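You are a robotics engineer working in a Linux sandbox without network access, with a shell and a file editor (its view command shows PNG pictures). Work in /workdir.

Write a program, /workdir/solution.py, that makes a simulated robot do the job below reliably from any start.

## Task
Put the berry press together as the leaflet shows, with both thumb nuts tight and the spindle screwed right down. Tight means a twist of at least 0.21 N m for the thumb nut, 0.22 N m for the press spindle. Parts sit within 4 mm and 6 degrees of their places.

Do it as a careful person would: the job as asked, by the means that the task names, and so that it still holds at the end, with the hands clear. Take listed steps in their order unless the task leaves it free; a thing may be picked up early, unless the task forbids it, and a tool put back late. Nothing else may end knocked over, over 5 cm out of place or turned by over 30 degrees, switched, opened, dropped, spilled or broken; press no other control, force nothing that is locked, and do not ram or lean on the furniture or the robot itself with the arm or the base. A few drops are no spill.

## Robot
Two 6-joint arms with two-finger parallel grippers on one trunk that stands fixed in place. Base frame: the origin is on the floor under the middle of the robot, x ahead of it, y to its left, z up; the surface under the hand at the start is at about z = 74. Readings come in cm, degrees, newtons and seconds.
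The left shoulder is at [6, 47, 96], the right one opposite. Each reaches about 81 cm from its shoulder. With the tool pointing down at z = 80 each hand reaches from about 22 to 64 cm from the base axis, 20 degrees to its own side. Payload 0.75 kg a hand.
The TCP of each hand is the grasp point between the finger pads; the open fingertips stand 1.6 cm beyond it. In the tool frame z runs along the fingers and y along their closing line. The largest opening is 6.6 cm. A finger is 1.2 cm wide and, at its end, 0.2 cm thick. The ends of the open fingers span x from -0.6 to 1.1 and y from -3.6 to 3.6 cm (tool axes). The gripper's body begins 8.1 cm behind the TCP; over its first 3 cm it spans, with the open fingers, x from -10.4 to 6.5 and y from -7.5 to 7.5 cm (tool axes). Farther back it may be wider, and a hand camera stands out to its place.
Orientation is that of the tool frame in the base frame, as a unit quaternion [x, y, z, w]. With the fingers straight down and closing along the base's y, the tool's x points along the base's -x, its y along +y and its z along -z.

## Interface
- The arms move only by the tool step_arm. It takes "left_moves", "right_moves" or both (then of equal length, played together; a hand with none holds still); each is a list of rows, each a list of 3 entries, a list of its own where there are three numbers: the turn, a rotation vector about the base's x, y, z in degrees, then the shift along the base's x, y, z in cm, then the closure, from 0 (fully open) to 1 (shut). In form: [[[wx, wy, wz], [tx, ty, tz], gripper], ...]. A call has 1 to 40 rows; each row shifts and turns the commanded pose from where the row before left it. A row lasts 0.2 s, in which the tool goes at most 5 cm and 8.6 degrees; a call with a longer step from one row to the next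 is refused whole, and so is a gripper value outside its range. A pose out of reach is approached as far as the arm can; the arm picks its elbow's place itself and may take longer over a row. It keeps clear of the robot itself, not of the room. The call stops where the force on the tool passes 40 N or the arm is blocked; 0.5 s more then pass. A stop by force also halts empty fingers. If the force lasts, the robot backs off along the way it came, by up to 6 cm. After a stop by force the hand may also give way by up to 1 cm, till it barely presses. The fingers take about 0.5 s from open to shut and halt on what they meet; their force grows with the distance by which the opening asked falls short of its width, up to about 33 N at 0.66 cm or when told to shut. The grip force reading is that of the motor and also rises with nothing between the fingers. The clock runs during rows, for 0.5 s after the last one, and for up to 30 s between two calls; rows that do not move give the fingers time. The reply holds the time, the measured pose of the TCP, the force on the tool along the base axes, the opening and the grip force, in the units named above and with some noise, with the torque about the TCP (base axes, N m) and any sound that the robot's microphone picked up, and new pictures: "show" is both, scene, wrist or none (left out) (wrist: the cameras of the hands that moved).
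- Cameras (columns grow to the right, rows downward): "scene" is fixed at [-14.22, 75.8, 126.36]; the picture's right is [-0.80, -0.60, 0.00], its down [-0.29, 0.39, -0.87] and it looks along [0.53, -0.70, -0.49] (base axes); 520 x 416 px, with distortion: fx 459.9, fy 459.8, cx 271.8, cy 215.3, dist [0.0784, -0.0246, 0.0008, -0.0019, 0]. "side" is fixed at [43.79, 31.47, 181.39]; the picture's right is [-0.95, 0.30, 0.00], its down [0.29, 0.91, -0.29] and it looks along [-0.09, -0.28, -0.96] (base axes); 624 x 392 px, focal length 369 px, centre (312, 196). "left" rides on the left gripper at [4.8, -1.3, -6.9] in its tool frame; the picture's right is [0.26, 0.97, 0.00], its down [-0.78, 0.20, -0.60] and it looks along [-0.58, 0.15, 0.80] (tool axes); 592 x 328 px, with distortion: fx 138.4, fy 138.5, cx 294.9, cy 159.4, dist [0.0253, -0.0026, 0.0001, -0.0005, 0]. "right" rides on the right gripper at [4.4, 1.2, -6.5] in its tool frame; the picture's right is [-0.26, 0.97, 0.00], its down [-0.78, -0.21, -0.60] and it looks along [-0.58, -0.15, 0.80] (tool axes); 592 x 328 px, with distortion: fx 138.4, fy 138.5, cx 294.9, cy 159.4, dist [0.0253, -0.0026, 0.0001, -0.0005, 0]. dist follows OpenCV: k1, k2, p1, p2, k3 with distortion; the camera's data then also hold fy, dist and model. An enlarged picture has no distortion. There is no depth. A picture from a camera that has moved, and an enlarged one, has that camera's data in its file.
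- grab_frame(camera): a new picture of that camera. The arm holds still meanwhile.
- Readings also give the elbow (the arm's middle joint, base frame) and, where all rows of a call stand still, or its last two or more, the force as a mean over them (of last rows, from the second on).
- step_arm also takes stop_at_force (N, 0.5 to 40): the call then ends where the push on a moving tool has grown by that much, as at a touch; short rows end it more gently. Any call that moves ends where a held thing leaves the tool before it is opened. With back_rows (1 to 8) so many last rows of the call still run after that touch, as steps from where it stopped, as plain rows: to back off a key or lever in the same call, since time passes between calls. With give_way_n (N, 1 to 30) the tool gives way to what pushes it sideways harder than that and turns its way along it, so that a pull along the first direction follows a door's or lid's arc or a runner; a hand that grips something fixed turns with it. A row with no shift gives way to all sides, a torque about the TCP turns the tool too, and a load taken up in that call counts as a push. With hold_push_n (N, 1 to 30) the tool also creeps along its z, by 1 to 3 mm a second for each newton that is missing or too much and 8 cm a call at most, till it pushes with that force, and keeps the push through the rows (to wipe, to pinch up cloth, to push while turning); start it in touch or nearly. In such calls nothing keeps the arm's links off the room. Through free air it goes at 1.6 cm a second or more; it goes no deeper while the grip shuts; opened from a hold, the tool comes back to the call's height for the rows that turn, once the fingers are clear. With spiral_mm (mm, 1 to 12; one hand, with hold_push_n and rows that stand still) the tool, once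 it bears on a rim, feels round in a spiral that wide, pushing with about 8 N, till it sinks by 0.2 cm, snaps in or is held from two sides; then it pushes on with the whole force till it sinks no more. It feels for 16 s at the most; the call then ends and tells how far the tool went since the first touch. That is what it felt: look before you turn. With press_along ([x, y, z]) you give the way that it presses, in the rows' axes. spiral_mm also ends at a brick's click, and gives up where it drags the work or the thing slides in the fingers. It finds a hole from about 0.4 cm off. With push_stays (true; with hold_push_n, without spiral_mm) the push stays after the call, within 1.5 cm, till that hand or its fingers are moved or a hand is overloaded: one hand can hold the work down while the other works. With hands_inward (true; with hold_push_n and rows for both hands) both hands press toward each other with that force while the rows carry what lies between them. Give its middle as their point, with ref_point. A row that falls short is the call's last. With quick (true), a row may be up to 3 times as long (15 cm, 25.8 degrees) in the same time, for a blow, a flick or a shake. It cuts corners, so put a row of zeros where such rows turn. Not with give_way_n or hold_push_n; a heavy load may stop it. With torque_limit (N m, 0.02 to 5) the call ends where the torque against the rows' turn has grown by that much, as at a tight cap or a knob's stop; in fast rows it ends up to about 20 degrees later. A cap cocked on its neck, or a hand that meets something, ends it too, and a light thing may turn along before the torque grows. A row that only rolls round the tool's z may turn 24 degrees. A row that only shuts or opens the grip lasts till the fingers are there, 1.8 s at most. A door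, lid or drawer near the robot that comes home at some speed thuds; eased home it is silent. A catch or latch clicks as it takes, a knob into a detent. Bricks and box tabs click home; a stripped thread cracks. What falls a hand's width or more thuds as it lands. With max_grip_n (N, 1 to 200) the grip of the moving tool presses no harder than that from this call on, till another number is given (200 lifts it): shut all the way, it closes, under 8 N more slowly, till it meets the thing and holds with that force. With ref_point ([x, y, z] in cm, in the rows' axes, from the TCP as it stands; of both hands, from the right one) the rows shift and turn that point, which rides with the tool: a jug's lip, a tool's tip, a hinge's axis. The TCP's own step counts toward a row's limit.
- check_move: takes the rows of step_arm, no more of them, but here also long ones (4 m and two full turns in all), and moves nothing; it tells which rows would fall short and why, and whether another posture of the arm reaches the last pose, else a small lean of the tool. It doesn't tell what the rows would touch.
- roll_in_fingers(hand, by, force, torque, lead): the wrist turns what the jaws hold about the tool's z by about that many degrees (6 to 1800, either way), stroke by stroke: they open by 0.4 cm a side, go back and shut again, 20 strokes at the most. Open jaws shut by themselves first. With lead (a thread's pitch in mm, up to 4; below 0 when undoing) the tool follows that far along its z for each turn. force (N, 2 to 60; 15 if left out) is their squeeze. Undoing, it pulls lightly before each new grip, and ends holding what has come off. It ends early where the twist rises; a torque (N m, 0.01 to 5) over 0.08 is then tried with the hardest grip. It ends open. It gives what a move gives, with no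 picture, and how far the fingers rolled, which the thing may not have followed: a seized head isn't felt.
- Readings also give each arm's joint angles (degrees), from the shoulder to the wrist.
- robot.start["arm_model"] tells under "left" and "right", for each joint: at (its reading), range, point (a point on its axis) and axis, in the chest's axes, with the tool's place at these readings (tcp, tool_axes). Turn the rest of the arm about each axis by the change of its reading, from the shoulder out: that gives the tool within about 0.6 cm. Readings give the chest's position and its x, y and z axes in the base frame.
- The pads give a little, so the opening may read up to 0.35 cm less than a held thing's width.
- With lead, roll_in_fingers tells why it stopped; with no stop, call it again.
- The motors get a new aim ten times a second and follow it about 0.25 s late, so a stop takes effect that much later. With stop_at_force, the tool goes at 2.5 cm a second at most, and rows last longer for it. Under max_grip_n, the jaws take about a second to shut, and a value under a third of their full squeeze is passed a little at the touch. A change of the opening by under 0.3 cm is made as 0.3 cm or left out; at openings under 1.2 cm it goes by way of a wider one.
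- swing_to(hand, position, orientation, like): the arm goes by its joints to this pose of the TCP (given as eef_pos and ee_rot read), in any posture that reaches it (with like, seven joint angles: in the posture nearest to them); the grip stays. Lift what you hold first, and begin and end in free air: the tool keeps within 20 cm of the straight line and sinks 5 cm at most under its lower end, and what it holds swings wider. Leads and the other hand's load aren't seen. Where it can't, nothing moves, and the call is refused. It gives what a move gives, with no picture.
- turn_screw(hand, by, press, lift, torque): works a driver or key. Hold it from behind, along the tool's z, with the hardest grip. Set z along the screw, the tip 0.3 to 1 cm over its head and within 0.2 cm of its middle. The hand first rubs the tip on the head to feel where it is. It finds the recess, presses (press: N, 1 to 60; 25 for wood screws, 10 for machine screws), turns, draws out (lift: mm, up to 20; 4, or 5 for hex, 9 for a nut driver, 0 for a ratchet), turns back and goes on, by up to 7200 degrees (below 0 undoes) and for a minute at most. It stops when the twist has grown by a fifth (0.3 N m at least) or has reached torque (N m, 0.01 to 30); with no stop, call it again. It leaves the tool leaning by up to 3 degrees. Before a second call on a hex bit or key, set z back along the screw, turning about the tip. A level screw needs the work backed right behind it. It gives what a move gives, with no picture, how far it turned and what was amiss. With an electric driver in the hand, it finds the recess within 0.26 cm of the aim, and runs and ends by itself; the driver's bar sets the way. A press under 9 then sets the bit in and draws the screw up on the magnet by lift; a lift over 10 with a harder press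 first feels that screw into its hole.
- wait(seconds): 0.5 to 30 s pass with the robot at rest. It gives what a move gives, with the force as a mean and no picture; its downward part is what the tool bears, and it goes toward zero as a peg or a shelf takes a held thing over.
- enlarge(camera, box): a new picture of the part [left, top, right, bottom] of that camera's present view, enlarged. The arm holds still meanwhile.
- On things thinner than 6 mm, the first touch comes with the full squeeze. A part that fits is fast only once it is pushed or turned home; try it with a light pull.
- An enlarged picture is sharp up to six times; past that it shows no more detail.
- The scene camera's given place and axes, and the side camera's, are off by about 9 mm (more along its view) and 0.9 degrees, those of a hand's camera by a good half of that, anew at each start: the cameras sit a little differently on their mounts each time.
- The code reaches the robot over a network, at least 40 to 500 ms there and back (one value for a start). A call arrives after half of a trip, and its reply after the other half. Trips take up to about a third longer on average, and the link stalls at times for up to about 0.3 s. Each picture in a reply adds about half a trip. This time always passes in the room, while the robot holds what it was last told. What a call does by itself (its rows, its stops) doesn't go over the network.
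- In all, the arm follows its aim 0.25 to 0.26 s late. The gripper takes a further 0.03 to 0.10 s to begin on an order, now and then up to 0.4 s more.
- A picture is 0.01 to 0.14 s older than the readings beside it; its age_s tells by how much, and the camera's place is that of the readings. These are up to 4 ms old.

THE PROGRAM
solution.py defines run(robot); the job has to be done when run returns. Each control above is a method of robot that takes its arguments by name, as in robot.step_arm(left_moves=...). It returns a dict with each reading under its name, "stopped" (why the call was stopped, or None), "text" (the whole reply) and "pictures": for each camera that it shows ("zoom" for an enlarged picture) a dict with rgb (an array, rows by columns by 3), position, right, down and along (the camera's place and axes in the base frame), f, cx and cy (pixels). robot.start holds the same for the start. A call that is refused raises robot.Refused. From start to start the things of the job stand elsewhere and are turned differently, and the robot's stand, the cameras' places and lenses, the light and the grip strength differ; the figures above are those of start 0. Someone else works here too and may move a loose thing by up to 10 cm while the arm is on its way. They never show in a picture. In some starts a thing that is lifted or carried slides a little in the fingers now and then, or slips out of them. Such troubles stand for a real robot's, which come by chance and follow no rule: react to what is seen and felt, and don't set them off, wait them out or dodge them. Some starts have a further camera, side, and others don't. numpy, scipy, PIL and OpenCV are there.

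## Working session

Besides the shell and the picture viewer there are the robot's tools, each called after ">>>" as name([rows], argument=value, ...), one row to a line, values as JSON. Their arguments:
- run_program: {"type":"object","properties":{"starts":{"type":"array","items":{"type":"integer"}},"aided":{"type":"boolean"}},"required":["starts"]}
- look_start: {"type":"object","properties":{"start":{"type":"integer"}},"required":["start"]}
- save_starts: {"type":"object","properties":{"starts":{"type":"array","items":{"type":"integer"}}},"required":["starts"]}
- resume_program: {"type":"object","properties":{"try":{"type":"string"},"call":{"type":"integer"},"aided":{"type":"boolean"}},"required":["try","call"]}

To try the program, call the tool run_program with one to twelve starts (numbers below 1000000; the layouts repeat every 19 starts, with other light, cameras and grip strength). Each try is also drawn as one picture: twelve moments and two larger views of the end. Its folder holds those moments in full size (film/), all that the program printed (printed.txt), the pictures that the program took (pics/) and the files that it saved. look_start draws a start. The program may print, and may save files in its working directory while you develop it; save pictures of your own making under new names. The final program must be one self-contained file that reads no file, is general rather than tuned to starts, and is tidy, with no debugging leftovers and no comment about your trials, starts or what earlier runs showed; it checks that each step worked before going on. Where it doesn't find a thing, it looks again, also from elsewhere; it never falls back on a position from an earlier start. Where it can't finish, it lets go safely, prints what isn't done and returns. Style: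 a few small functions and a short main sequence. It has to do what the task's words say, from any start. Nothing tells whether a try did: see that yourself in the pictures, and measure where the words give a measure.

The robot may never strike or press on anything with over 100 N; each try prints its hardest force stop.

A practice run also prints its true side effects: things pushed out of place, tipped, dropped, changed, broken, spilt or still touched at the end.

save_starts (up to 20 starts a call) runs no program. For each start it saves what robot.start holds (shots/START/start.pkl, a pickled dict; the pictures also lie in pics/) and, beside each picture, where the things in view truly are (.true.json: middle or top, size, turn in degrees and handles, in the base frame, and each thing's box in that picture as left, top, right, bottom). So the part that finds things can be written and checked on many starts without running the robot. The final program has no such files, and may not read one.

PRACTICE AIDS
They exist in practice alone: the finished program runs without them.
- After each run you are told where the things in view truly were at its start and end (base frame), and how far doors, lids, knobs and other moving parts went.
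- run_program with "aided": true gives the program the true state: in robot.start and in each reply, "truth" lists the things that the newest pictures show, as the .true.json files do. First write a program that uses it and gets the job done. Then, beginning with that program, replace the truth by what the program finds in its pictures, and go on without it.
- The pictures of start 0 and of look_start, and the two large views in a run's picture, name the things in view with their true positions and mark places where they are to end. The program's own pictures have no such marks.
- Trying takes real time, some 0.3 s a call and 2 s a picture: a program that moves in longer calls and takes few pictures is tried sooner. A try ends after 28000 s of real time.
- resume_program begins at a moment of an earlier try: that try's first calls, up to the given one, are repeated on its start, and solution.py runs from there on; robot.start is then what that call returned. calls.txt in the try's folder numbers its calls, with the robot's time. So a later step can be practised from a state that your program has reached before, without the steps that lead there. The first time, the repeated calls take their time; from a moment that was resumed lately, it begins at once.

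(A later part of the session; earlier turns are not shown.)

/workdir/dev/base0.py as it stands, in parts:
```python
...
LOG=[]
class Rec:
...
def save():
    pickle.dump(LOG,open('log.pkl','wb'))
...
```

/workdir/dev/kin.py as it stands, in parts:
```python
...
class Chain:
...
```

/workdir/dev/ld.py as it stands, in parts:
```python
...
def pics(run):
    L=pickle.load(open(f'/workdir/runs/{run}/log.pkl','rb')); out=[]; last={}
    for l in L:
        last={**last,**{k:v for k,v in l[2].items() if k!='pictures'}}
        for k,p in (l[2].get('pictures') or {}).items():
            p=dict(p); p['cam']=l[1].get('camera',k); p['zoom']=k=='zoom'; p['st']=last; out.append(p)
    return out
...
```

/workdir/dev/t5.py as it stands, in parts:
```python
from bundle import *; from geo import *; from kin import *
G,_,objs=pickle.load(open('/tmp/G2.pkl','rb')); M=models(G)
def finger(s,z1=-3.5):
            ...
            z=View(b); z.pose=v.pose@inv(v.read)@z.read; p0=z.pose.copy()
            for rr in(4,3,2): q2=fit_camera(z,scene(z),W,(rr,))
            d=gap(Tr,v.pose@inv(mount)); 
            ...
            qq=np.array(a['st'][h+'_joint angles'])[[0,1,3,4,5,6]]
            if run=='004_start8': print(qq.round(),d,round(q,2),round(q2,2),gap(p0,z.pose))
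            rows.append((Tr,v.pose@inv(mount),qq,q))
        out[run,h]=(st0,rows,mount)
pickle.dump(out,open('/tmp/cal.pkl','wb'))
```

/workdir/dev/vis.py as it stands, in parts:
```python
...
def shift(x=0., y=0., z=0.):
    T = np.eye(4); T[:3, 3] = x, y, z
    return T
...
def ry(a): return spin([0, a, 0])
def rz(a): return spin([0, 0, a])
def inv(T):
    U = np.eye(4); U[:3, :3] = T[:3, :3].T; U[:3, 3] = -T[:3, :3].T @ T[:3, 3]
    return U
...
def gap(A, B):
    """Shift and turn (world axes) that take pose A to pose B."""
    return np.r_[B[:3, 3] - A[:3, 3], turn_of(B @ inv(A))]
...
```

```bash
cd /workdir/dev; cat > t6.py <<'E'
import pickle; from kin import *
from scipy.optimize import least_squares
np.set_printoptions(precision=2,suppress=True,linewidth=200)
cal=pickle.load(open('cal.pkl','rb'))
for (run,h),(st,rows,mount) in cal.items():
    if (run,h) not in (('004_start1','right'),('004_start8','left'),('004_start14','right')): continue
    C=Chain(st,h); print(run,h)
    for Tr,Tt,q,ql in rows:
        T,J=C.fk(q,True); d=gap(Tr,Tt)
        print(q.round(),Tr[:3,3].round(),'d',d,'dq',np.linalg.solve(J,d),round(ql,2))
E
python t6.py
```

```text
004_start1 right
[ 51.  56.  16.  -1. 109.  51.] [41. -3. 97.] d [-0.08  0.5   2.94  9.24  1.28 -2.83] dq [ -2.02 -18.66  31.03   7.25 -18.76   3.27] 0.63
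[ 52.  56.  14.  -1. 111.  51.] [41. -3. 98.] d [-0.48 -0.32  0.32  5.15  5.27 -2.28] dq [ -2.43 -25.37  50.02   7.97 -25.37   2.96] 0.4
[53. 33. 59.  0. 89. 53.] [37. -6. 97.] d [-0.63  0.15  0.63  5.49  4.52 -4.36] dq [-2.04 -2.17  2.52  6.92 -2.02  2.15] 0.58
[ 46.  57.  13.   0. 109.  46.] [45. -6. 97.] d [-0.11  0.25  0.69  5.68  3.81 -2.35] dq [-2.1  -8.01 14.7   7.06 -8.16  2.55] 0.69
[ 46.  57.  13.   0. 109.  46.] [45. -6. 97.] d [-0.18  0.16  0.11  4.66  4.68 -2.2 ] dq [-2.08 -1.37  2.57  6.99 -1.33  2.44] 0.69
[ 47.  58.  12.   0. 110.  44.] [45. -5. 97.] d [ 0.12  0.41  0.86  5.62  3.69 -1.77] dq [  -2.1    59.38 -121.53    7.11   60.58    2.55] 0.69
[ 47.  58.  16.   1. 108.  37.] [45. -5. 96.] d [ 0.21  0.64  2.27  7.83  1.87 -2.52] dq [-2.07 -6.43  8.29  7.   -6.35  2.39] 0.68
[ 48.  58.  15.   0. 108.  44.] [44. -4. 96.] d [-0.29  0.16  1.63  7.34  2.59 -3.08] dq [ -2.07 -24.66  46.02   7.12 -25.09   2.91] 0.68
[ 48.  58.  15.   0. 108.  55.] [44. -4. 95.] d [-0.36  0.11  0.76  5.77  3.92 -2.92] dq [ -2.03 -14.4   27.24   7.1  -14.57   2.9 ] 0.68
[ 49.  58.  14.   0. 108.  55.] [44. -4. 97.] d [-0.39  0.01 -0.06  4.45  5.09 -2.53] dq [ -2.05 -10.68  21.52   7.09 -10.84   2.74] 0.67
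[ 62.  48.  29. -18.  93.  59.] [39.  2. 99.] d [-0.66 -0.33  0.06  5.38  5.34 -2.76] dq [-1.85 -5.33  8.77  7.07 -4.65  4.07] 0.69
[ 60.  54.  14. -15. 100.  57.] [ 40.   2. 101.] d [-0.64 -0.21  0.26  5.59  5.16 -2.22] dq [ -1.86 -25.82  50.     8.41 -24.73  10.11] 0.68
[45. 12. 93.  0. 76. 45.] [ 35. -18.  97.] d [-0.94  0.19  0.03  5.32  4.03 -5.74] dq [-2.15 -1.58  2.17  6.85 -1.49  1.9 ] 0.63
[35. 30. 63.  0. 86. 35.] [ 47. -18.  98.] d [-0.38  0.21  0.49  6.49  2.62 -4.49] dq [-2.23 -1.86  2.21  6.78 -1.97  1.96] 0.65
004_start8 left
[54. 46. 37. -0. 98. 55.] [38.  2. 97.] d [-0.71 -0.56  0.16 -4.77  2.09  4.71] dq [-0.69 -3.72  6.59  4.55 -5.53  4.66] 0.59
[ 55.  53.  13.  -0. 114.  55.] [ 38.   2. 102.] d [-0.24 -1.14  1.71 -6.94  0.46  3.72] dq [ -0.69 -15.65  27.79   4.79 -17.52   5.  ] 0.6
[55. 20. 80.  0. 80. 55.] [32. 10. 97.] d [-0.76 -0.84  0.23 -4.62  1.96  5.91] dq [-0.51 -1.43  1.73  4.37 -2.96  4.63] 0.6
[44. 37. 50.  0. 92. 44.] [44. 10. 98.] d [-0.49 -0.61  0.38 -5.33  1.24  5.18] dq [-0.9  -2.66  3.99  4.63 -4.17  4.46] 0.61
[ 49.  57.  17.   0. 107.  49.] [43.  4. 95.] d [-0.57 -1.45  1.55 -9.1  -6.55  4.92] dq [  1.   -51.29  98.7    1.1  -58.6    6.03] 0.2
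[ 55.  46.  34.  -0. 100. 100.] [38.  2. 98.] d [-0.84 -0.58  0.2  -4.48  1.84  4.29] dq [-0.41 -4.2   7.47  4.11 -5.86  4.63] 0.57
[ 55.  45.  37.  -0.  98. 145.] [38.  2. 97.] d [-0.77 -0.47  0.24 -4.58  1.87  4.65] dq [-0.57 -4.11  7.16  4.19 -5.7   4.71] 0.63
[55. 46. 36. -0. 98.  9.] [38.  2. 96.] d [-1.39  0.49 -1.12 -2.89  3.34  5.18] dq [-0.74 -6.6  14.47  4.54 -8.28  5.03] 0.6
[ 54.  45.  36.   0.  99. -36.] [38.  2. 97.] d [-0.73 -0.57  0.18 -5.04  2.59  4.54] dq [-0.86 -3.73  6.6   5.09 -5.46  4.45] 0.61
[55. 46. 37. -0. 98. 55.] [38.  2. 96.] d [-0.69 -0.55  0.24 -4.58  2.06  4.78] dq [-0.68 -3.44  5.9   4.46 -5.01  4.63] 0.59
[ 65.  29.  64. -19.  79.  67.] [34.  2. 99.] d [-0.93 -0.56 -0.01 -5.44  2.94  4.37] dq [-0.39 -1.47  1.78  4.25 -2.56  4.9 ] 0.59
[ 53.  54.  13.  -1. 110.  54.] [ 40.   2. 101.] d [-0.18 -1.12  1.08 -6.13  1.1   3.64] dq [ -0.72 -13.11  24.17   4.74 -15.27   4.98] 0.6
[ 46.   0. 107.   0.  73.  46.] [30. 22. 97.] d [-0.79 -0.93  0.2  -4.57  1.33  6.4 ] dq [-0.38 -1.38  1.28  4.34 -2.27  4.73] 0.6
[35. 17. 84.  0. 79. 35.] [42. 22. 97.] d [-0.43 -0.67  0.28 -5.37  0.17  5.89] dq [-1.03 -2.02  2.48  4.63 -3.38  3.97] 0.54
004_start14 right
[ 42.  54.  13.  -0. 112.  42.] [ 47. -10. 100.] d [-0.02  0.89  0.25  0.25 -2.4   0.57] dq [ 1.2   0.47 -1.45 -1.55 -0.96  0.04] 0.6
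[ 42.  54.  13.  -0. 113.  42.] [ 47. -10. 101.] d [-0.01  0.9   0.27  0.25 -2.44  0.57] dq [ 1.22  1.27 -3.09 -1.58 -0.15  0.04] 0.59
[ 43.  56.  13.  -0. 111.  43.] [47. -8. 99.] d [-0.03  0.88  0.23  0.29 -2.39  0.61] dq [ 1.18 -0.1  -0.27 -1.53 -1.56  0.01] 0.6
[ 43.  56.  13.  -0. 111.  43.] [47. -8. 99.] d [-0.07  0.9   0.25  0.29 -2.45  0.62] dq [ 1.24 -1.81  3.12 -1.57 -3.29  0.06] 0.59
[ 43.  56.  13.  -0. 111.  43.] [47. -8. 99.] d [-0.01  0.95  0.29  0.31 -2.42  0.59] dq [ 1.22  3.81 -8.22 -1.55  2.44  0.05] 0.59
[ 43.  56.  13.  -0. 111.  43.] [47. -8. 99.] d [ 0.05  0.95  0.27  0.29 -2.36  0.58] dq [  1.17   9.06 -18.75  -1.53   7.78   0.  ] 0.59
[ 43.  56.  12.  -0. 111.  40.] [47. -8. 98.] d [ 0.05  0.97  0.29  0.3  -2.4   0.53] dq [  1.19  10.86 -22.43  -1.54   9.62   0.09] 0.58
[ 43.  57.  12.   0. 111.  41.] [47. -8. 98.] d [ 0.07  0.99  0.3   0.3  -2.41  0.54] dq [  1.2   16.42 -33.64  -1.54  15.27   0.1 ] 0.58
[ 44.  57.  12.  -0. 111.  43.] [47. -8. 98.] d [ 0.06  0.97  0.32  0.32 -2.38  0.53] dq [  1.17  20.1  -41.13  -1.54  19.07   0.03] 0.6
[ 44.  57.  12.  -0. 111.  43.] [47. -8. 98.] d [ 0.07  0.97  0.32  0.3  -2.39  0.53] dq [  1.17  18.63 -38.16  -1.56  17.58   0.02] 0.6
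[ 45.  57.  12.  -1. 110.  43.] [47. -7. 98.] d [ 0.05  1.    0.33  0.32 -2.39  0.57] dq [  1.2   26.5  -54.01  -1.76  25.58  -0.55] 0.59
[ 45.  57.  12.  -1. 109.  43.] [47. -7. 98.] d [ 0.04  1.    0.33  0.33 -2.4   0.58] dq [  1.2   29.04 -59.14  -1.8   28.15  -0.67] 0.59
[36. 27. 69.  0. 84. 36.] [ 45. -18.  97.] d [-0.13  0.55  0.15  0.01 -2.61  1.16] dq [ 1.25 -1.15  1.58 -1.55 -2.53  0.26] 0.59
[ 31.  56.  15.   0. 108.  31.] [ 55. -18.  97.] d [ 0.19  0.77  1.48  1.04 -4.85  0.71] dq [  1.13 -15.75  28.48  -1.7  -17.43  -0.23] 0.65
```

```bash
cd /workdir/dev; cat > t6.py <<'E'
import pickle; from kin import *; from ld import *
np.set_printoptions(precision=2,suppress=True,linewidth=200)
cal=pickle.load(open('cal.pkl','rb'))
for (run,h),(st,rows,mount) in cal.items():
    if (run,h) not in (('004_start1','right'),('004_start8','left')): continue
    P=pics(run); ps=[p for p in P[26:] if p['cam']==h]
    C=Chain(st,h); print(run,h)
    for (Tr,Tt,q,ql),a,b in zip(rows,ps[::2],ps[1::2]):
        T,J=C.fk(q,True); d=gap(Tr,Tt); s=a['st']
        print(q.round(),'dz',d[2].round(2),'F',s[h+'_contact_force'],s[h+'_ft_torque'],s['stopped'],s['t'],a.get('age_s'),np.array(b['position'])-a['position'],(Tr[:3,3]-s[h+'_eef_pos']).round(2))
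L=pickle.load(open('/workdir/runs/004_start1/log.pkl','rb'))
print([l[0][:4] for l in L][-40:])
print(L[-3][2]['text'])
E
python t6.py
```

```text
004_start1 right
[ 51.  56.  16.  -1. 109.  51.] dz 2.94 F [7.3, 7.9, -1.6] [-0.12, 0.25, 0.04] None 18.2 0.046 [0.   0.   0.01] [0. 0. 0.]
[ 52.  56.  14.  -1. 111.  51.] dz 0.32 F [-3.3, -3.9, 1.0] [0.19, -0.05, 0.05] None 20.4 0.018 [0.01 0.01 0.04] [ 0.01  0.02 -0.02]
[53. 33. 59.  0. 89. 53.] dz 0.63 F [-5.1, -6.2, -3.3] [0.11, -0.25, -0.01] None 22.9 0.026 [0.01 0.01 0.11] [ 0.01  0.02 -0.02]
[ 46.  57.  13.   0. 109.  46.] dz 0.69 F [-3.6, -3.3, 0.7] [0.19, -0.1, 0.01] None 25.7 0.035 [0.01 0.   0.05] [0.   0.03 0.01]
[ 46.  57.  13.   0. 109.  46.] dz 0.11 F [-3.0, -3.0, 0.0] [0.17, -0.1, 0.0] None 27.8 0.045 [-0.01 -0.05  0.07] [-0.01  0.04 -0.02]
[ 47.  58.  12.   0. 110.  44.] dz 0.86 F [-0.6, -0.3, 1.3] [-0.12, 0.21, 0.02] None 30.0 0.03 [0. 0. 0.] [-0.    0.01  0.01]
[ 47.  58.  16.   1. 108.  37.] dz 2.27 F [6.7, 6.6, -1.0] [-0.12, 0.17, 0.01] None 32.1 0.016 [-0.01  0.   -0.04] [ 0.    0.02 -0.  ]
[ 48.  58.  15.   0. 108.  44.] dz 1.63 F [5.5, 6.5, -1.3] [-0.1, 0.16, 0.04] None 34.6 0.014 [0.02 0.02 0.13] [0.   0.   0.03]
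[ 48.  58.  15.   0. 108.  55.] dz 0.76 F [5.8, 6.4, -1.9] [-0.2, 0.07, 0.05] None 36.9 0.043 [0.   0.   0.04] [ 0.01 -0.01  0.01]
[ 49.  58.  14.   0. 108.  55.] dz -0.06 F [-2.1, -3.4, 0.2] [0.11, -0.19, 0.01] None 39.1 0.015 [-0.01 -0.02  0.03] [0.   0.04 0.03]
[ 62.  48.  29. -18.  93.  59.] dz 0.06 F [4.2, 9.9, -1.0] [0.13, -0.19, 0.04] None 41.8 0.032 [0.   0.   0.01] [-0.    0.03 -0.02]
[ 60.  54.  14. -15. 100.  57.] dz 0.26 F [-0.3, 0.4, 2.7] [0.14, -0.18, 0.0] None 43.9 0.042 [-0.01 -0.02 -0.1 ] [ 0.01  0.03 -0.05]
[45. 12. 93.  0. 76. 45.] dz 0.03 F [1.2, 2.1, -4.4] [-0.03, -0.11, 0.02] None 47.4 0.038 [0.08 0.11 0.15] [-0.01  0.02  0.03]
[35. 30. 63.  0. 86. 35.] dz 0.49 F [2.4, 1.4, 3.8] [-0.02, 0.21, 0.01] None 50.3 0.03 [ 0.    0.   -0.02] [0.   0.02 0.02]
004_start8 left
[54. 46. 37. -0. 98. 55.] dz 0.16 F [-9.4, 14.8, -4.0] [-0.25, -0.06, -0.04] None 52.5 0.114 [-0.01  0.    0.01] [ 0.  0. -0.]
[ 55.  53.  13.  -0. 114.  55.] dz 1.71 F [-2.5, 3.1, 0.2] [-0.11, -0.2, 0.0] None 54.6 0.125 [ 0.   -0.02 -0.01] [-0.04  0.01 -0.03]
[55. 20. 80.  0. 80. 55.] dz 0.23 F [2.2, -2.8, -3.4] [0.16, 0.08, 0.01] None 57.1 0.1 [ 0.01 -0.02  0.02] [-0.01  0.01 -0.01]
[44. 37. 50.  0. 92. 44.] dz 0.38 F [0.8, 0.4, 3.5] [0.12, 0.26, 0.02] None 59.7 0.133 [ 0.    0.01 -0.04] [-0.06  0.01 -0.02]
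[ 49.  57.  17.   0. 107.  49.] dz 1.55 F [7.1, -9.0, -1.3] [0.07, 0.15, -0.08] None 61.8 0.127 [ 0.01 -0.03  0.05] [-0.04  0.02 -0.01]
[ 55.  46.  34.  -0. 100. 100.] dz 0.2 F [12.3, -18.7, 3.1] [0.22, 0.08, 0.02] None 64.8 0.111 [0.03 0.01 0.  ] [-0.   -0.02 -0.04]
[ 55.  45.  37.  -0.  98. 145.] dz 0.24 F [8.6, -12.3, 1.8] [0.21, 0.08, 0.05] None 67.8 0.132 [ 0.   -0.01  0.01] [ 0.08 -0.02 -0.05]
[55. 46. 36. -0. 98.  9.] dz -1.12 F [10.5, -13.7, 1.4] [-0.05, 0.09, -0.02] None 73.5 0.116 [-0.08  0.06  0.26] [-0.03  0.08 -0.  ]
[ 54.  45.  36.   0.  99. -36.] dz 0.18 F [3.4, -4.1, 2.5] [0.16, 0.2, 0.02] None 76.6 0.114 [0.01 0.   0.  ] [0.01 0.13 0.  ]
[55. 46. 37. -0. 98. 55.] dz 0.24 F [12.0, -18.2, 2.3] [0.22, 0.06, 0.0] None 80.8 0.115 [ 0.   -0.01  0.  ] [-0.03  0.04 -0.02]
[ 65.  29.  64. -19.  79.  67.] dz -0.01 F [8.0, -14.6, 1.4] [0.17, 0.17, 0.06] None 83.1 0.1 [-0.01  0.    0.  ] [-0.02  0.01 -0.04]
[ 53.  54.  13.  -1. 110.  54.] dz 1.08 F [-0.7, 2.1, 2.1] [-0.14, -0.2, 0.05] None 85.4 0.118 [ 0.    0.02 -0.3 ] [-0.05  0.03 -0.03]
[ 46.   0. 107.   0.  73.  46.] dz 0.2 F [5.7, -6.2, 0.4] [0.16, 0.13, 0.0] None 88.7 0.117 [0.   0.   0.01] [-0.02 -0.01 -0.03]
[35. 17. 84.  0. 79. 35.] dz 0.28 F [-7.9, 6.0, -3.6] [-0.18, -0.14, 0.0] None 91.3 0.126 [0.01 0.   0.  ] [-0.01 -0.   -0.04]
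['step', 'step', 'enla', 'step', 'step', 'enla', 'step', 'step', 'enla', 'step', 'step', 'enla', 'step', 'step', 'enla', 'step', 'step', 'enla', 'step', 'step', 'enla', 'step', 'step', 'enla', 'step', 'step', 'enla', 'step', 'step', 'enla', 'step', 'step', 'enla', 'step', 'step', 'enla', 'step', 'step', 'enla', 'step']
t: 94.5
left_eef_pos: [47.19, 22.15, 97.19]
left_ee_rot: [0.0, 1.0, 0.003, -0.002]
left_contact_force: [-9.8, 6.7, -3.0]
left_ft_torque: [-0.16, -0.15, 0.03]
left_finger_gap: 6.6
left_grasp_force: 0.1
left_joint angles: [31.2, 25.8, 0.0, 70.4, -0.1, 84.2, 31.1]
left_elbow: [21.8, 37.5, 120.41]
right_eef_pos: [28.16, -48.17, 112.37]
right_ee_rot: [0.001, 1.0, 0.003, -0.003]
right_contact_force: [0.3, 0.6, 0.6]
right_ft_torque: [-0.02, 0.0, 0.0]
right_finger_gap: 6.6
right_grasp_force: 0.1
right_joint angles: [-3.2, -24.4, 0.0, 101.8, 0.3, 103.0, -3.1]
right_elbow: [-1.0, -46.6, 125.82]
left joints allow a turn about the tool's z of: [200.0, -140.0]
chest position: [0.01, -0.01, 95.99]
chest axes: [[1.0, 0.0, 0.0], [0.0, 1.0, 0.0], [0.0, 0.0, 1.0]]
```

```bash
cd /workdir/dev; sed -e "s#/tmp/G2.pkl#G2.pkl#; s#if run=='004_start8': print#if (run,h) in (('004_start1','right'),('004_start8','left')): print#; s#/tmp/cal.pkl#/tmp/cal2.pkl#; s#for rr in(4,3,2): q2#coarse(z,scene(z),W,3,4)\n            for rr in(10,8,6,4,3,2): q2#" t5.py > t7.py; python t7.py
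```

```text
004_start1 right mount [ 0.3  -0.08 -0.21 -0.13 -0.06  0.22] 0.62
[ 51.  56.  16.  -1. 109.  51.] [-0.08  0.5   2.94  9.24  1.28 -2.83] 0.63 0.72 [-0.07 -0.05 -0.81 -1.38  1.16  0.01]
[ 52.  56.  14.  -1. 111.  51.] [-0.48 -0.32  0.32  5.15  5.27 -2.28] 0.4 0.73 [ 0.11  0.58  0.31  0.12 -0.95 -0.06]
[53. 33. 59.  0. 89. 53.] [-0.63  0.15  0.63  5.49  4.52 -4.36] 0.58 0.68 [-0.02  0.07 -0.01 -0.09 -0.02  0.02]
[ 46.  57.  13.   0. 109.  46.] [-0.11  0.25  0.69  5.68  3.81 -2.35] 0.69 0.72 [-0.02  0.04  0.08  0.02 -0.13  0.02]
[ 46.  57.  13.   0. 109.  46.] [-0.18  0.16  0.11  4.66  4.68 -2.2 ] 0.69 0.73 [ 0.08  0.14  0.63  0.9  -1.    0.06]
[ 47.  58.  12.   0. 110.  44.] [ 0.12  0.41  0.86  5.62  3.69 -1.77] 0.69 0.73 [-0.02  0.04  0.02 -0.07 -0.08  0.  ]
[ 47.  58.  16.   1. 108.  37.] [ 0.21  0.64  2.27  7.83  1.87 -2.52] 0.68 0.69 [-0.04  0.02  0.86  1.33 -1.31 -0.25]
[ 48.  58.  15.   0. 108.  44.] [-0.29  0.16  1.63  7.34  2.59 -3.08] 0.68 0.73 [-0.16 -0.09 -0.68 -1.1   0.92  0.  ]
[ 48.  58.  15.   0. 108.  55.] [-0.36  0.11  0.76  5.77  3.92 -2.92] 0.68 0.72 [-0.07 -0.03  0.82  1.27 -1.23 -0.21]
[ 49.  58.  14.   0. 108.  55.] [-0.39  0.01 -0.06  4.45  5.09 -2.53] 0.67 0.73 [ 0.06  0.08 -0.13 -0.32  0.18  0.16]
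[ 62.  48.  29. -18.  93.  59.] [-0.66 -0.33  0.06  5.38  5.34 -2.76] 0.69 0.71 [ 0.    0.05  0.01 -0.08 -0.02 -0.06]
[ 60.  54.  14. -15. 100.  57.] [-0.64 -0.21  0.26  5.59  5.16 -2.22] 0.68 0.68 [ 0.02 -0.02 -0.12 -0.19  0.14 -0.05]
[45. 12. 93.  0. 76. 45.] [-0.94  0.19  0.03  5.32  4.03 -5.74] 0.63 0.68 [ 0.23  0.21  0.47  0.49 -0.53  0.04]
[35. 30. 63.  0. 86. 35.] [-0.38  0.21  0.49  6.49  2.62 -4.49] 0.65 0.67 [ 0.    0.01  0.01 -0.04 -0.01 -0.01]
004_start1 left mount [-0.01 -0.19  0.39 -0.07 -0.06  0.15] 0.61
004_start8 right mount [ 0.03  0.22 -0.35 -0.16  0.06  0.16] 0.56
004_start8 left mount [-0.03  0.54  0.56  0.13 -0.02 -0.23] 0.59
[54. 46. 37. -0. 98. 55.] [-0.71 -0.56  0.16 -4.77  2.09  4.71] 0.59 0.72 [-0.02  0.01  0.02  0.01 -0.1   0.02]
[ 55.  53.  13.  -0. 114.  55.] [-0.24 -1.14  1.71 -6.94  0.46  3.72] 0.6 0.71 [ 0.    0.02 -0.27  0.6   0.34 -0.08]
[55. 20. 80.  0. 80. 55.] [-0.76 -0.84  0.23 -4.62  1.96  5.91] 0.6 0.68 [-0.04  0.    0.05  0.02 -0.04 -0.01]
[44. 37. 50.  0. 92. 44.] [-0.49 -0.61  0.38 -5.33  1.24  5.18] 0.61 0.7 [-0.04  0.08 -0.07  0.04 -0.09 -0.12]
[ 49.  57.  17.   0. 107.  49.] [-0.57 -1.45  1.55 -9.1  -6.55  4.92] 0.2 0.26 [ 0.84 -0.64  1.35  0.95  2.32 -0.43]
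[ 55.  46.  34.  -0. 100. 100.] [-0.84 -0.58  0.2  -4.48  1.84  4.29] 0.57 0.62 [ 0.09  0.07  0.1  -0.18  0.07  0.19]
[ 55.  45.  37.  -0.  98. 145.] [-0.77 -0.47  0.24 -4.58  1.87  4.65] 0.63 0.65 [-0.07 -0.03  0.03  0.01 -0.01  0.02]
[55. 46. 36. -0. 98.  9.] [-1.39  0.49 -1.12 -2.89  3.34  5.18] 0.6 0.71 [-0.06 -0.05 -0.42  0.41  0.33 -0.24]
[ 54.  45.  36.   0.  99. -36.] [-0.73 -0.57  0.18 -5.04  2.59  4.54] 0.61 0.64 [-0.14 -0.07  0.08  0.22 -0.44  0.14]
[55. 46. 37. -0. 98. 55.] [-0.69 -0.55  0.24 -4.58  2.06  4.78] 0.59 0.72 [-0.03 -0.    0.01 -0.13 -0.13  0.02]
[ 65.  29.  64. -19.  79.  67.] [-0.93 -0.56 -0.01 -5.44  2.94  4.37] 0.59 0.68 [-0.03 -0.01  0.01  0.01 -0.06  0.01]
[ 53.  54.  13.  -1. 110.  54.] [-0.18 -1.12  1.08 -6.13  1.1   3.64] 0.6 0.71 [-0.11  0.13 -0.13  0.58  0.24  0.02]
[ 46.   0. 107.   0.  73.  46.] [-0.79 -0.93  0.2  -4.57  1.33  6.4 ] 0.6 0.66 [ 0.04  0.02  0.14 -0.19 -0.15 -0.  ]
[35. 17. 84.  0. 79. 35.] [-0.43 -0.67  0.28 -5.37  0.17  5.89] 0.54 0.63 [ 0.01 -0.03  0.06  0.14 -0.01  0.07]
004_start14 right mount [ 0.18  0.22  0.33 -0.17  0.04  0.22] 0.57
004_start14 left mount [ 0.91 -0.05 -0.33  0.17  0.13 -0.17] 0.61
```

```bash
cd /workdir/dev; cat > kin2.py <<'E'
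from vis import *
class Chain:
    """Closed-form kinematics. Joints: waist, shoulder, elbow bend, forearm roll, wrist pitch, wrist roll (degrees)."""
    def __init__(self, start, side):
        model = start['arm_model'][side]
        points = np.array(model['point'] + [model['tcp']])[[1, 3, 5, 7]]
        self.shoulder = points[0] + np.round(start['chest position'])
        self.upper, self.fore, self.hand = np.linalg.norm(np.diff(points, axis=0), axis=1)
    def frames(self, q):
        upper = shift(*self.shoulder) @ rz(q[0]) @ ry(q[1])
        fore = upper @ shift(z=self.upper) @ ry(q[2])
        wrist = fore @ shift(z=self.fore) @ rz(q[3]) @ ry(q[4])
        return upper, fore, wrist, wrist @ shift(z=self.hand) @ rz(q[5])
    def fk(self, q): return self.frames(q)[-1]
    def ik(self, T):
        x, y, z = np.moveaxis(T[..., :3, 3] - self.hand * T[..., :3, 2] - self.shoulder, -1, 0)
        waist, out = np.arctan2(y, x), np.hypot(x, y)
        bend = np.arccos(np.clip((out ** 2 + z ** 2 - self.upper ** 2 - self.fore ** 2) / (2 * self.upper * self.fore), -1, 1))
        lean = np.arctan2(out, z) - np.arctan2(self.fore * np.sin(bend), self.upper + self.fore * np.cos(bend))
        R = Rot.from_euler('ZY', np.stack([waist, lean + bend], -1).reshape(-1, 2)).inv().as_matrix().reshape(T[..., :3, :3].shape) @ T[..., :3, :3]
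        return np.degrees(np.stack([waist, lean, bend, np.arctan2(R[..., 1, 2], R[..., 0, 2]), np.arccos(np.clip(R[..., 2, 2], -1, 1)),
                                    np.arctan2(R[..., 2, 1], -R[..., 2, 0])], -1))
def toolpose(st,h):
    T=np.eye(4); T[:3,:3]=Rot.from_quat(st[h+'_ee_rot']).as_matrix(); T[:3,3]=st[h+'_eef_pos']; return T
def jread(st,h):
    s=1 if h=='right' else -1
    return np.array(st[h+'_joint angles'])[[0,1,3,4,5,6]]*[s,1,1,s,1,s]+[0,11.31,-11.31,0,0,0]
E
cat > t8.py <<'E'
import pickle; from kin2 import *
np.set_printoptions(precision=3,suppress=True,linewidth=200)
for run in ('004_start1','004_start8','006_start8'):
  L=pickle.load(open(f'/workdir/runs/{run}/log.pkl','rb'))
  for h in('left','right'):
    C=Chain(L[0][2],h); E=[];Q=[]
    for l in L:
        if h+'_eef_pos' in l[2]:
            T=toolpose(l[2],h); q=jread(l[2],h); E.append(gap(C.fk(q),T)); 
            if q[2]>20: Q.append(C.ik(T)-q)
    print(run,h,round(C.upper,3),round(C.fore,3),round(C.hand,3),C.shoulder,'\n',np.mean(E,0),np.std(E,0),'\n',np.mean(Q,0),np.std(Q,0))
for s in range(19):
    st=pickle.load(open(f'/workdir/shots/{s}/start.pkl','rb')); print(s,st['left_eef_pos'],st['left_ee_rot'],st['right_eef_pos'],st['right_ee_rot'],st['chest position'],st['arm_model']['left']['point'][1])
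E
python t8.py
```

```text
004_start1 left 30.589 29.991 19.972 [ 6. 47. 96.] 
 [-0.012  0.007  0.006  0.027 -0.046  0.046] [0.021 0.02  0.04  0.056 0.064 0.043] 
 [-0.021 -0.07   0.088  0.045 -0.062 -0.062] [0.049 0.039 0.052 0.051 0.055 0.036]
004_start1 right 30.583 30.001 19.973 [  6. -47.  96.] 
 [-0.015 -0.014  0.01   0.011 -0.064 -0.072] [0.023 0.017 0.03  0.041 0.054 0.038] 
 [-0.053 -0.085  0.084  0.017 -0.055  0.029] [0.038 0.041 0.049 0.035 0.044 0.033]
004_start8 left 30.587 30.003 19.982 [ 6. 47. 96.] 
 [-0.027  0.006  0.019  0.004 -0.035  0.065] [0.019 0.025 0.036 0.054 0.074 0.057] 
 [-0.021 -0.096  0.085  0.02  -0.025 -0.087] [0.035 0.06  0.093 0.045 0.079 0.056]
004_start8 right 30.585 29.995 19.973 [  6. -47.  96.] 
 [-0.015 -0.01   0.015 -0.012 -0.041 -0.05 ] [0.024 0.016 0.032 0.069 0.06  0.046] 
 [-0.01  -0.068  0.056 -0.021 -0.015  0.039] [0.053 0.058 0.071 0.071 0.077 0.053]
006_start8 left 30.587 30.003 19.982 [ 6. 47. 96.] 
 [-0.026  0.023  0.029 -0.002 -0.043  0.036] [0.023 0.025 0.027 0.058 0.067 0.059] 
 [-0.009 -0.104  0.094  0.025 -0.027 -0.045] [0.039 0.052 0.066 0.052 0.074 0.058]
006_start8 right 30.585 29.995 19.973 [  6. -47.  96.] 
 [-0.044  0.013 -0.031  0.029  0.032 -0.065] [0.016 0.019 0.017 0.028 0.041 0.049] 
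 [ 0.003 -0.073  0.117  0.027 -0.009  0.074] [0.046 0.021 0.036 0.03  0.029 0.017]
0 [34.38, 23.75, 103.7] [0.001, 1.0, 0.004, -0.004] [34.83, -5.14, 96.95] [-0.002, 1.0, -0.007, -0.004] [-0.01, -0.01, 96.0] [6.0, 47.0, 0.0]
1 [34.8, 23.18, 106.47] [0.001, 1.0, 0.005, -0.005] [27.58, -8.7, 106.52] [-0.002, 1.0, -0.008, -0.002] [0.01, -0.01, 95.99] [6.0, 47.0, 0.0]
2 [26.5, 11.7, 108.09] [0.002, 1.0, 0.007, -0.003] [26.49, -11.43, 106.53] [-0.002, 1.0, -0.006, -0.003] [-0.02, 0.01, 96.0] [6.0, 47.0, 0.0]
3 [32.51, 13.71, 100.4] [0.002, 1.0, 0.006, -0.005] [31.96, -15.08, 106.05] [-0.002, 1.0, -0.006, -0.004] [0.02, 0.01, 96.0] [6.0, 47.0, 0.0]
4 [40.58, 27.37, 104.6] [0.0, 1.0, 0.003, -0.005] [34.59, -6.5, 99.78] [-0.002, 1.0, -0.006, -0.006] [0.01, -0.0, 96.01] [6.0, 47.0, 0.0]
5 [30.12, 18.59, 108.7] [0.002, 1.0, 0.006, -0.004] [34.0, -9.01, 97.0] [-0.001, 1.0, -0.007, -0.004] [-0.0, 0.0, 96.0] [6.0, 47.0, 0.0]
6 [31.23, 16.61, 106.95] [0.002, 1.0, 0.004, -0.004] [32.97, -12.44, 102.58] [-0.003, 1.0, -0.006, -0.005] [-0.01, 0.0, 96.0] [6.0, 47.0, 0.0]
7 [33.48, 24.95, 107.42] [0.001, 1.0, 0.003, -0.006] [34.89, -5.04, 102.94] [-0.002, 1.0, -0.007, -0.005] [-0.01, 0.02, 95.99] [6.0, 47.0, 0.0]
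8 [36.13, 20.9, 101.42] [0.001, 1.0, 0.004, -0.005] [34.36, -7.94, 100.79] [-0.002, 1.0, -0.007, -0.004] [-0.01, -0.01, 96.0] [6.0, 47.0, 0.0]
9 [33.99, 9.16, 97.06] [0.003, 1.0, 0.007, -0.005] [37.19, -18.9, 100.68] [-0.002, 1.0, -0.005, -0.005] [-0.01, -0.01, 96.0] [6.0, 47.0, 0.0]
10 [46.72, 33.98, 99.12] [0.001, 1.0, 0.003, -0.008] [34.99, -4.01, 96.94] [-0.002, 1.0, -0.008, -0.005] [-0.01, -0.03, 95.98] [6.0, 47.0, 0.0]
11 [30.23, 18.35, 107.98] [0.001, 1.0, 0.006, -0.005] [33.15, -12.05, 103.08] [-0.002, 1.0, -0.007, -0.004] [-0.01, -0.0, 96.0] [6.0, 47.0, 0.0]
12 [32.98, 12.55, 104.27] [0.002, 1.0, 0.006, -0.005] [27.79, -7.57, 105.39] [-0.003, 1.0, -0.007, -0.004] [-0.02, 0.0, 95.99] [6.0, 47.0, 0.0]
13 [32.62, 13.55, 104.87] [0.002, 1.0, 0.005, -0.006] [32.82, -12.85, 101.26] [-0.002, 1.0, -0.006, -0.005] [-0.01, -0.0, 95.99] [6.0, 47.0, 0.0]
14 [33.62, 24.74, 109.47] [0.002, 1.0, 0.004, -0.007] [34.38, -7.69, 103.75] [-0.002, 1.0, -0.007, -0.005] [0.01, -0.0, 95.99] [6.0, 47.0, 0.0]
15 [27.69, 8.21, 104.92] [0.003, 1.0, 0.007, -0.004] [29.89, -18.96, 109.57] [-0.001, 1.0, -0.005, -0.003] [0.0, 0.01, 96.0] [6.0, 47.0, 0.0]
16 [33.35, 11.72, 104.1] [0.002, 1.0, 0.007, -0.004] [37.29, -27.0, 105.84] [-0.001, 1.0, -0.004, -0.006] [-0.0, 0.01, 96.01] [6.0, 47.0, 0.0]
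17 [34.87, 23.0, 108.22] [0.002, 1.0, 0.004, -0.006] [33.78, -9.84, 99.46] [-0.002, 1.0, -0.006, -0.006] [0.01, -0.0, 95.99] [6.0, 47.0, 0.0]
18 [32.58, 13.56, 101.08] [0.003, 1.0, 0.005, -0.005] [38.88, -22.25, 99.94] [-0.001, 1.0, -0.004, -0.006] [0.0, -0.02, 96.0] [6.0, 47.0, 0.0]
```

```bash
cd /workdir; cat > build.sh <<'E'
#!/bin/bash
# usage: build.sh file1 file2 ... -> solution.py
( echo "import os; os.environ['OMP_NUM_THREADS']=os.environ['OPENBLAS_NUM_THREADS']='1'"; for f in "$@"; do grep -v -E '^from (vis|kin2|geo|base0|core|world|arm|plan|see|act|lab) import' dev/$f; done ) > solution.py
E
chmod +x build.sh; cat > dev/e1.py <<'E'
def aim(p,az,tilt,roll=0): return shift(*p)@rz(az)@ry(180-tilt)@rz(roll)
def run(robot):
    R=Rec(robot); rng=np.random.default_rng(1); H=('left','right'); C={h:Chain(R.start,h) for h in H}
    cmd={h:toolpose(R.start,h) for h in H}; D=[]
    def send(Q,**k):
        rows={h+'_moves':[] for h in Q}
        for h in Q:
            for q in Q[h]:
                T=C[h].fk(q); d=gap(cmd[h],T); cmd[h]=T; rows[h+'_moves'].append([list(d[3:]),list(d[:3]),0])
        r=R.step_arm(**rows,**k)
        if r['stopped']: print('STOP',r['stopped'])
        D.append((r['t'],Q,{k:v for k,v in r.items() if k not in('pictures','text')}))
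    def smooth(G,n):
        s=np.linspace(0,1,n+1)[1:,None]; s=s*s*(3-2*s)
        send({h:C[h].ik(cmd[h])*(1-s)+G[h]*s for h in G})
    b=np.array([.25,.9,.5,.25,.35,.3])
    for r,z,tilt,off,roll in((50,100,0,0,0),(56,97,0,0,60),(64,97,30,0,0),(68,97,45,0,0),(60,97,35,45,0),(40,100,10,0,-60),(60,97,35,-45,0),(64,98,70,0,0)):
        G={}
        for h,s in(('left',-1),('right',1)):
            az=s*22; G[h]=C[h].ik(aim(C[h].shoulder*[1,1,0]+[r*np.cos(np.radians(az)),r*np.sin(np.radians(az)),z],az+s*off,tilt,roll))
        print(G['left']); smooth(G,25)
        for k in range(12):
            if k<4: u={h:(3+k)*b*(-1)**k for h in H}
            else: u={h:rng.uniform(-1.6,1.6,6)*b for h in H}
            n=int(rng.choice([1,2,4,8]))
            send({h:[G[h]+u[h]]*n for h in H})
    pickle.dump((R.start,D),open('d.pkl','wb'))
    # swing test
    h='right'; G={h:C[h].ik(aim([40,-10,97],40,0))}; smooth({'left':C['left'].ik(aim([35,35,105],0,0))},20); smooth(G,25); LOG[1:]=[]
    R.wait(seconds=3); R.grab_frame(camera=h)
    for dz,n in((4,1),(-4,1),(4,5),(-4,5)):
        smooth({h:C[h].ik(shift(z=dz)@cmd[h])},n)
        for k in range(8): R.grab_frame(camera=h)
        R.wait(seconds=3); R.grab_frame(camera=h)
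    save()
E
./build.sh vis.py kin2.py base0.py e1.py; python -c "import solution"
```

```text
(no output)
```

>>> run_program(starts=[1,8])

```text
start 1: the program crashed; ended at 7 s after 3 calls; force stops 0; side effects: none; picture: runs/007_start1/film.png
truly, at the start (base frame, cm): oak stave middle [37.5, 19.0, 79.3], turned -90.0 degrees; oak stave middle [37.5, 24.5, 79.3], turned -90.0 degrees; oak stave middle [37.5, 30.0, 79.3], turned -90.0 degrees; oak stave middle [37.5, 35.5, 79.3], turned -90.0 degrees; oak stave middle [44.5, 19.0, 79.3], turned -90.0 degrees; oak stave middle [44.5, 24.5, 79.3], turned -90.0 degrees; oak stave middle [44.5, 30.0, 79.3], turned -90.0 degrees; oak stave middle [44.5, 35.5, 79.3], turned -90.0 degrees; basket hoop middle [40.5, -18.5, 76.0], turned -90.0 degrees; press ram middle [37.2, -30.8, 79.9], turned 46.0 degrees; press beam middle [30.2, 4.3, 76.2], turned -93.0 degrees; hollow post middle [52.5, 22.0, 80.7], turned -90.0 degrees; hollow post middle [52.5, 30.0, 80.7], turned -90.0 degrees; thumb nut middle [25.0, -12.4, 75.3], turned 88.0 degrees; thumb nut middle [24.6, -30.8, 75.0], turned -88.0 degrees; press spindle middle [46.2, -29.6, 76.3], turned 161.0 degrees
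truly, at the end (base frame, cm): oak stave middle [37.5, 19.0, 79.3], turned -90.0 degrees; oak stave middle [37.5, 24.5, 79.3], turned -90.0 degrees; oak stave middle [37.5, 30.0, 79.3], turned -90.0 degrees; oak stave middle [37.5, 35.5, 79.3], turned -90.0 degrees; oak stave middle [44.5, 19.0, 79.3], turned -90.0 degrees; oak stave middle [44.5, 24.5, 79.3], turned -90.0 degrees; oak stave middle [44.5, 30.0, 79.3], turned -90.0 degrees; oak stave middle [44.5, 35.5, 79.3], turned -90.0 degrees; basket hoop middle [40.5, -18.5, 76.0], turned -90.0 degrees; press ram middle [37.2, -30.8, 79.9], turned 46.0 degrees; press beam middle [30.2, 4.3, 76.2], turned -93.0 degrees; hollow post middle [52.5, 22.0, 80.7], turned -90.0 degrees; hollow post middle [52.5, 30.0, 80.7], turned -90.0 degrees; thumb nut middle [25.0, -12.4, 75.3], turned 88.0 degrees; thumb nut middle [24.6, -30.8, 75.0], turned -88.0 degrees; press spindle middle [46.2, -29.6, 76.3], turned 161.0 degrees
[-22.    40.88  47.5    0.    91.61   0.  ]
Traceback (most recent call last):
  File "solution.py", line 338, in run
    send({h:[G[h]+u[h]]*n for h in H})
    ~~~~^^^^^^^^^^^^^^^^^^^^^^^^^^^^^^
  File "solution.py", line 322, in send
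    r=R.step_arm(**rows,**k)
  File "solution.py", line 289, in g
    t=time.time(); r=f(**k); LOG.append((n,k,r,time.time()-t)); s.last.update(r); return r
                     ~^^^^^
Refused: row 1 steps farther than a row can; nothing moved

start 8: the program crashed; ended at 7 s after 3 calls; force stops 0; side effects: none; picture: runs/007_start8/film.png
truly, at the start (base frame, cm): oak stave middle [32.5, 19.0, 79.3], turned -90.0 degrees; oak stave middle [32.5, 24.5, 79.3], turned -90.0 degrees; oak stave middle [32.5, 30.0, 79.3], turned -90.0 degrees; oak stave middle [32.5, 35.5, 79.3], turned -90.0 degrees; oak stave middle [39.5, 19.0, 79.3], turned -90.0 degrees; oak stave middle [39.5, 24.5, 79.3], turned -90.0 degrees; oak stave middle [39.5, 30.0, 79.3], turned -90.0 degrees; oak stave middle [39.5, 35.5, 79.3], turned -90.0 degrees; basket hoop middle [33.3, -19.3, 76.0], turned 176.0 degrees; press ram middle [24.4, -39.0, 79.5], turned -169.0 degrees; press beam middle [25.0, 27.0, 76.2], turned -90.0 degrees; hollow post middle [47.5, 22.0, 80.7], turned -90.0 degrees; hollow post middle [47.5, 30.0, 80.7], turned -90.0 degrees; thumb nut middle [20.0, -28.0, 75.3], turned 54.0 degrees; thumb nut middle [35.6, -32.6, 76.0], turned 156.0 degrees; press spindle middle [45.0, -31.0, 78.9], turned -90.0 degrees
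truly, at the end (base frame, cm): oak stave middle [32.5, 19.0, 79.3], turned -90.0 degrees; oak stave middle [32.5, 24.5, 79.3], turned -90.0 degrees; oak stave middle [32.5, 30.0, 79.3], turned -90.0 degrees; oak stave middle [32.5, 35.5, 79.3], turned -90.0 degrees; oak stave middle [39.5, 19.0, 79.3], turned -90.0 degrees; oak stave middle [39.5, 24.5, 79.3], turned -90.0 degrees; oak stave middle [39.5, 30.0, 79.3], turned -90.0 degrees; oak stave middle [39.5, 35.5, 79.3], turned -90.0 degrees; basket hoop middle [33.3, -19.3, 76.0], turned 176.0 degrees; press ram middle [24.4, -39.0, 79.5], turned -169.0 degrees; press beam middle [25.0, 27.0, 76.2], turned -90.0 degrees; hollow post middle [47.5, 22.0, 80.7], turned -90.0 degrees; hollow post middle [47.5, 30.0, 80.7], turned -90.0 degrees; thumb nut middle [20.0, -28.0, 75.3], turned 54.0 degrees; thumb nut middle [35.6, -32.6, 76.0], turned 156.0 degrees; press spindle middle [45.0, -31.0, 78.9], turned -90.0 degrees
[-22.    40.86  47.52   0.    91.62  -0.  ]
Traceback (most recent call last):
  File "solution.py", line 338, in run
    send({h:[G[h]+u[h]]*n for h in H})
    ~~~~^^^^^^^^^^^^^^^^^^^^^^^^^^^^^^
  File "solution.py", line 322, in send
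    r=R.step_arm(**rows,**k)
  File "solution.py", line 289, in g
    t=time.time(); r=f(**k); LOG.append((n,k,r,time.time()-t)); s.last.update(r); return r
                     ~^^^^^
Refused: row 1 steps farther than a row can; nothing moved
```

```bash
cd /workdir; python - <<'E'
s=open('dev/e1.py').read()
s=s.replace("T=C[h].fk(q); d=gap(cmd[h],T); cmd[h]=T; rows","T=C[h].fk(q); d=gap(cmd[h],T); cmd[h]=T; rows")
s=s.replace("u={h:(3+k)*b*(-1)**k for h in H}","u={h:(1.5+.5*k)*b*(-1)**k*[1,1,(1,1,-1,-1)[k],1,-1,1] for h in H}")
s=s.replace("            send({h:[G[h]+u[h]]*n for h in H})","            send({h:[(G[h]+u[h]+C[h].ik(cmd[h]))/2]+[G[h]+u[h]]*n for h in H})")
s=s.replace("smooth(G,25)\n        for k","smooth(G,32)\n        for k")
open('dev/e1.py','w').write(s)
E
cat > dev/mock.py <<'E'
import pickle,sys,numpy as np,runpy,os
class Mock:
    class Refused(Exception): pass
    def __init__(s,n): s.start=pickle.load(open(f'/workdir/shots/{n}/start.pkl','rb'))
    def step_arm(s,**k):
        for h in('left_moves','right_moves'):
            if h in k:
                assert 1<=len(k[h])<=40
                for w,t,g in k[h]: assert np.linalg.norm(w)<=8.6 and np.linalg.norm(t)<=5 and 0<=g<=1,(w,t,g)
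        return s.start
    def __getattr__(s,n): return lambda **k:s.start
os.chdir('/tmp'); runpy.run_path('/workdir/solution.py')['run'](Mock(int(sys.argv[1])))
E
./build.sh vis.py kin2.py base0.py e1.py; python dev/mock.py 1
```

```text
[-22.    40.88  47.5    0.    91.61   0.  ]
[-22.    60.34  18.44  -0.   101.22  60.  ]
[-22.    51.77  39.44   0.    58.79  -0.  ]
[-22.    52.03  45.05   0.    37.92   0.  ]
[-13.13  47.91  48.1  -30.73  65.03  62.38]
[-22.    13.54  88.14  -0.    68.32 -60.  ]
[-30.87  47.91  48.1   30.73  65.03 -62.38]
[ -22.     38.96   80.95  180.      9.91 -180.  ]Traceback (most recent call last):
  File "/workdir/dev/mock.py", line 12, in <module>
    os.chdir('/tmp'); runpy.run_path('/workdir/solution.py')['run'](Mock(int(sys.argv[1])))
                      ~~~~~~~~~~~~~~~~~~~~~~~~~~~~~~~~~~~~~~~~~~~~~^^^^^^^^^^^^^^^^^^^^^^^^
  File "/workdir/solution.py", line 338, in run
    send({h:[(G[h]+u[h]+C[h].ik(cmd[h]))/2]+[G[h]+u[h]]*n for h in H})
    ~~~~^^^^^^^^^^^^^^^^^^^^^^^^^^^^^^^^^^^^^^^^^^^^^^^^^^^^^^^^^^^^^^
  File "/workdir/solution.py", line 322, in send
    r=R.step_arm(**rows,**k)
  File "/workdir/solution.py", line 289, in g
    t=time.time(); r=f(**k); LOG.append((n,k,r,time.time()-t)); s.last.update(r); return r
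                     ~^^^^^
  File "/workdir/dev/mock.py", line 9, in step_arm
    for w,t,g in k[h]: assert np.linalg.norm(w)<=8.6 and np.linalg.norm(t)<=5 and 0<=g<=1,(w,t,g)
                              ^^^^^^^^^^^^^^^^^^^^^^^^^^^^^^^^^^^^^^^^^^^^^^^^^^^^^^^^^^^
AssertionError: ([np.float64(-155.9477311016922), np.float64(62.77136480362385), np.float64(63.376523751362626)], [np.float64(-0.07533511976586738), np.float64(0.24394537341408196), np.float64(-1.1302462948189458)], 0)
```

```bash
cd /workdir; python - <<'E'
s=open('dev/kin2.py').read()
s=s.replace("""        return np.degrees(np.stack([waist, lean, bend, np.arctan2(R[..., 1, 2], R[..., 0, 2]), np.arccos(np.clip(R[..., 2, 2], -1, 1)),
                                    np.arctan2(R[..., 2, 1], -R[..., 2, 0])], -1))""","""        s = np.where(R[..., 0, 2] < 0, -1, 1)
        return np.degrees(np.stack([waist, lean, bend, np.arctan2(s * R[..., 1, 2], s * R[..., 0, 2]), s * np.arccos(np.clip(R[..., 2, 2], -1, 1)),
                                    np.arctan2(s * R[..., 2, 1], -s * R[..., 2, 0])], -1))""")
open('dev/kin2.py','w').write(s)
s=open('dev/e1.py').read()
s=s.replace("(64,98,70,0,0)","(70,98,55,0,0)")
open('dev/e1.py','w').write(s)
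E
./build.sh vis.py kin2.py base0.py e1.py; python dev/mock.py 1 | tail -2
```

```text
[-30.87  47.91  48.1   30.73  65.03 -62.38]
[-22.    52.07  48.2   -0.    24.73   0.  ]
```

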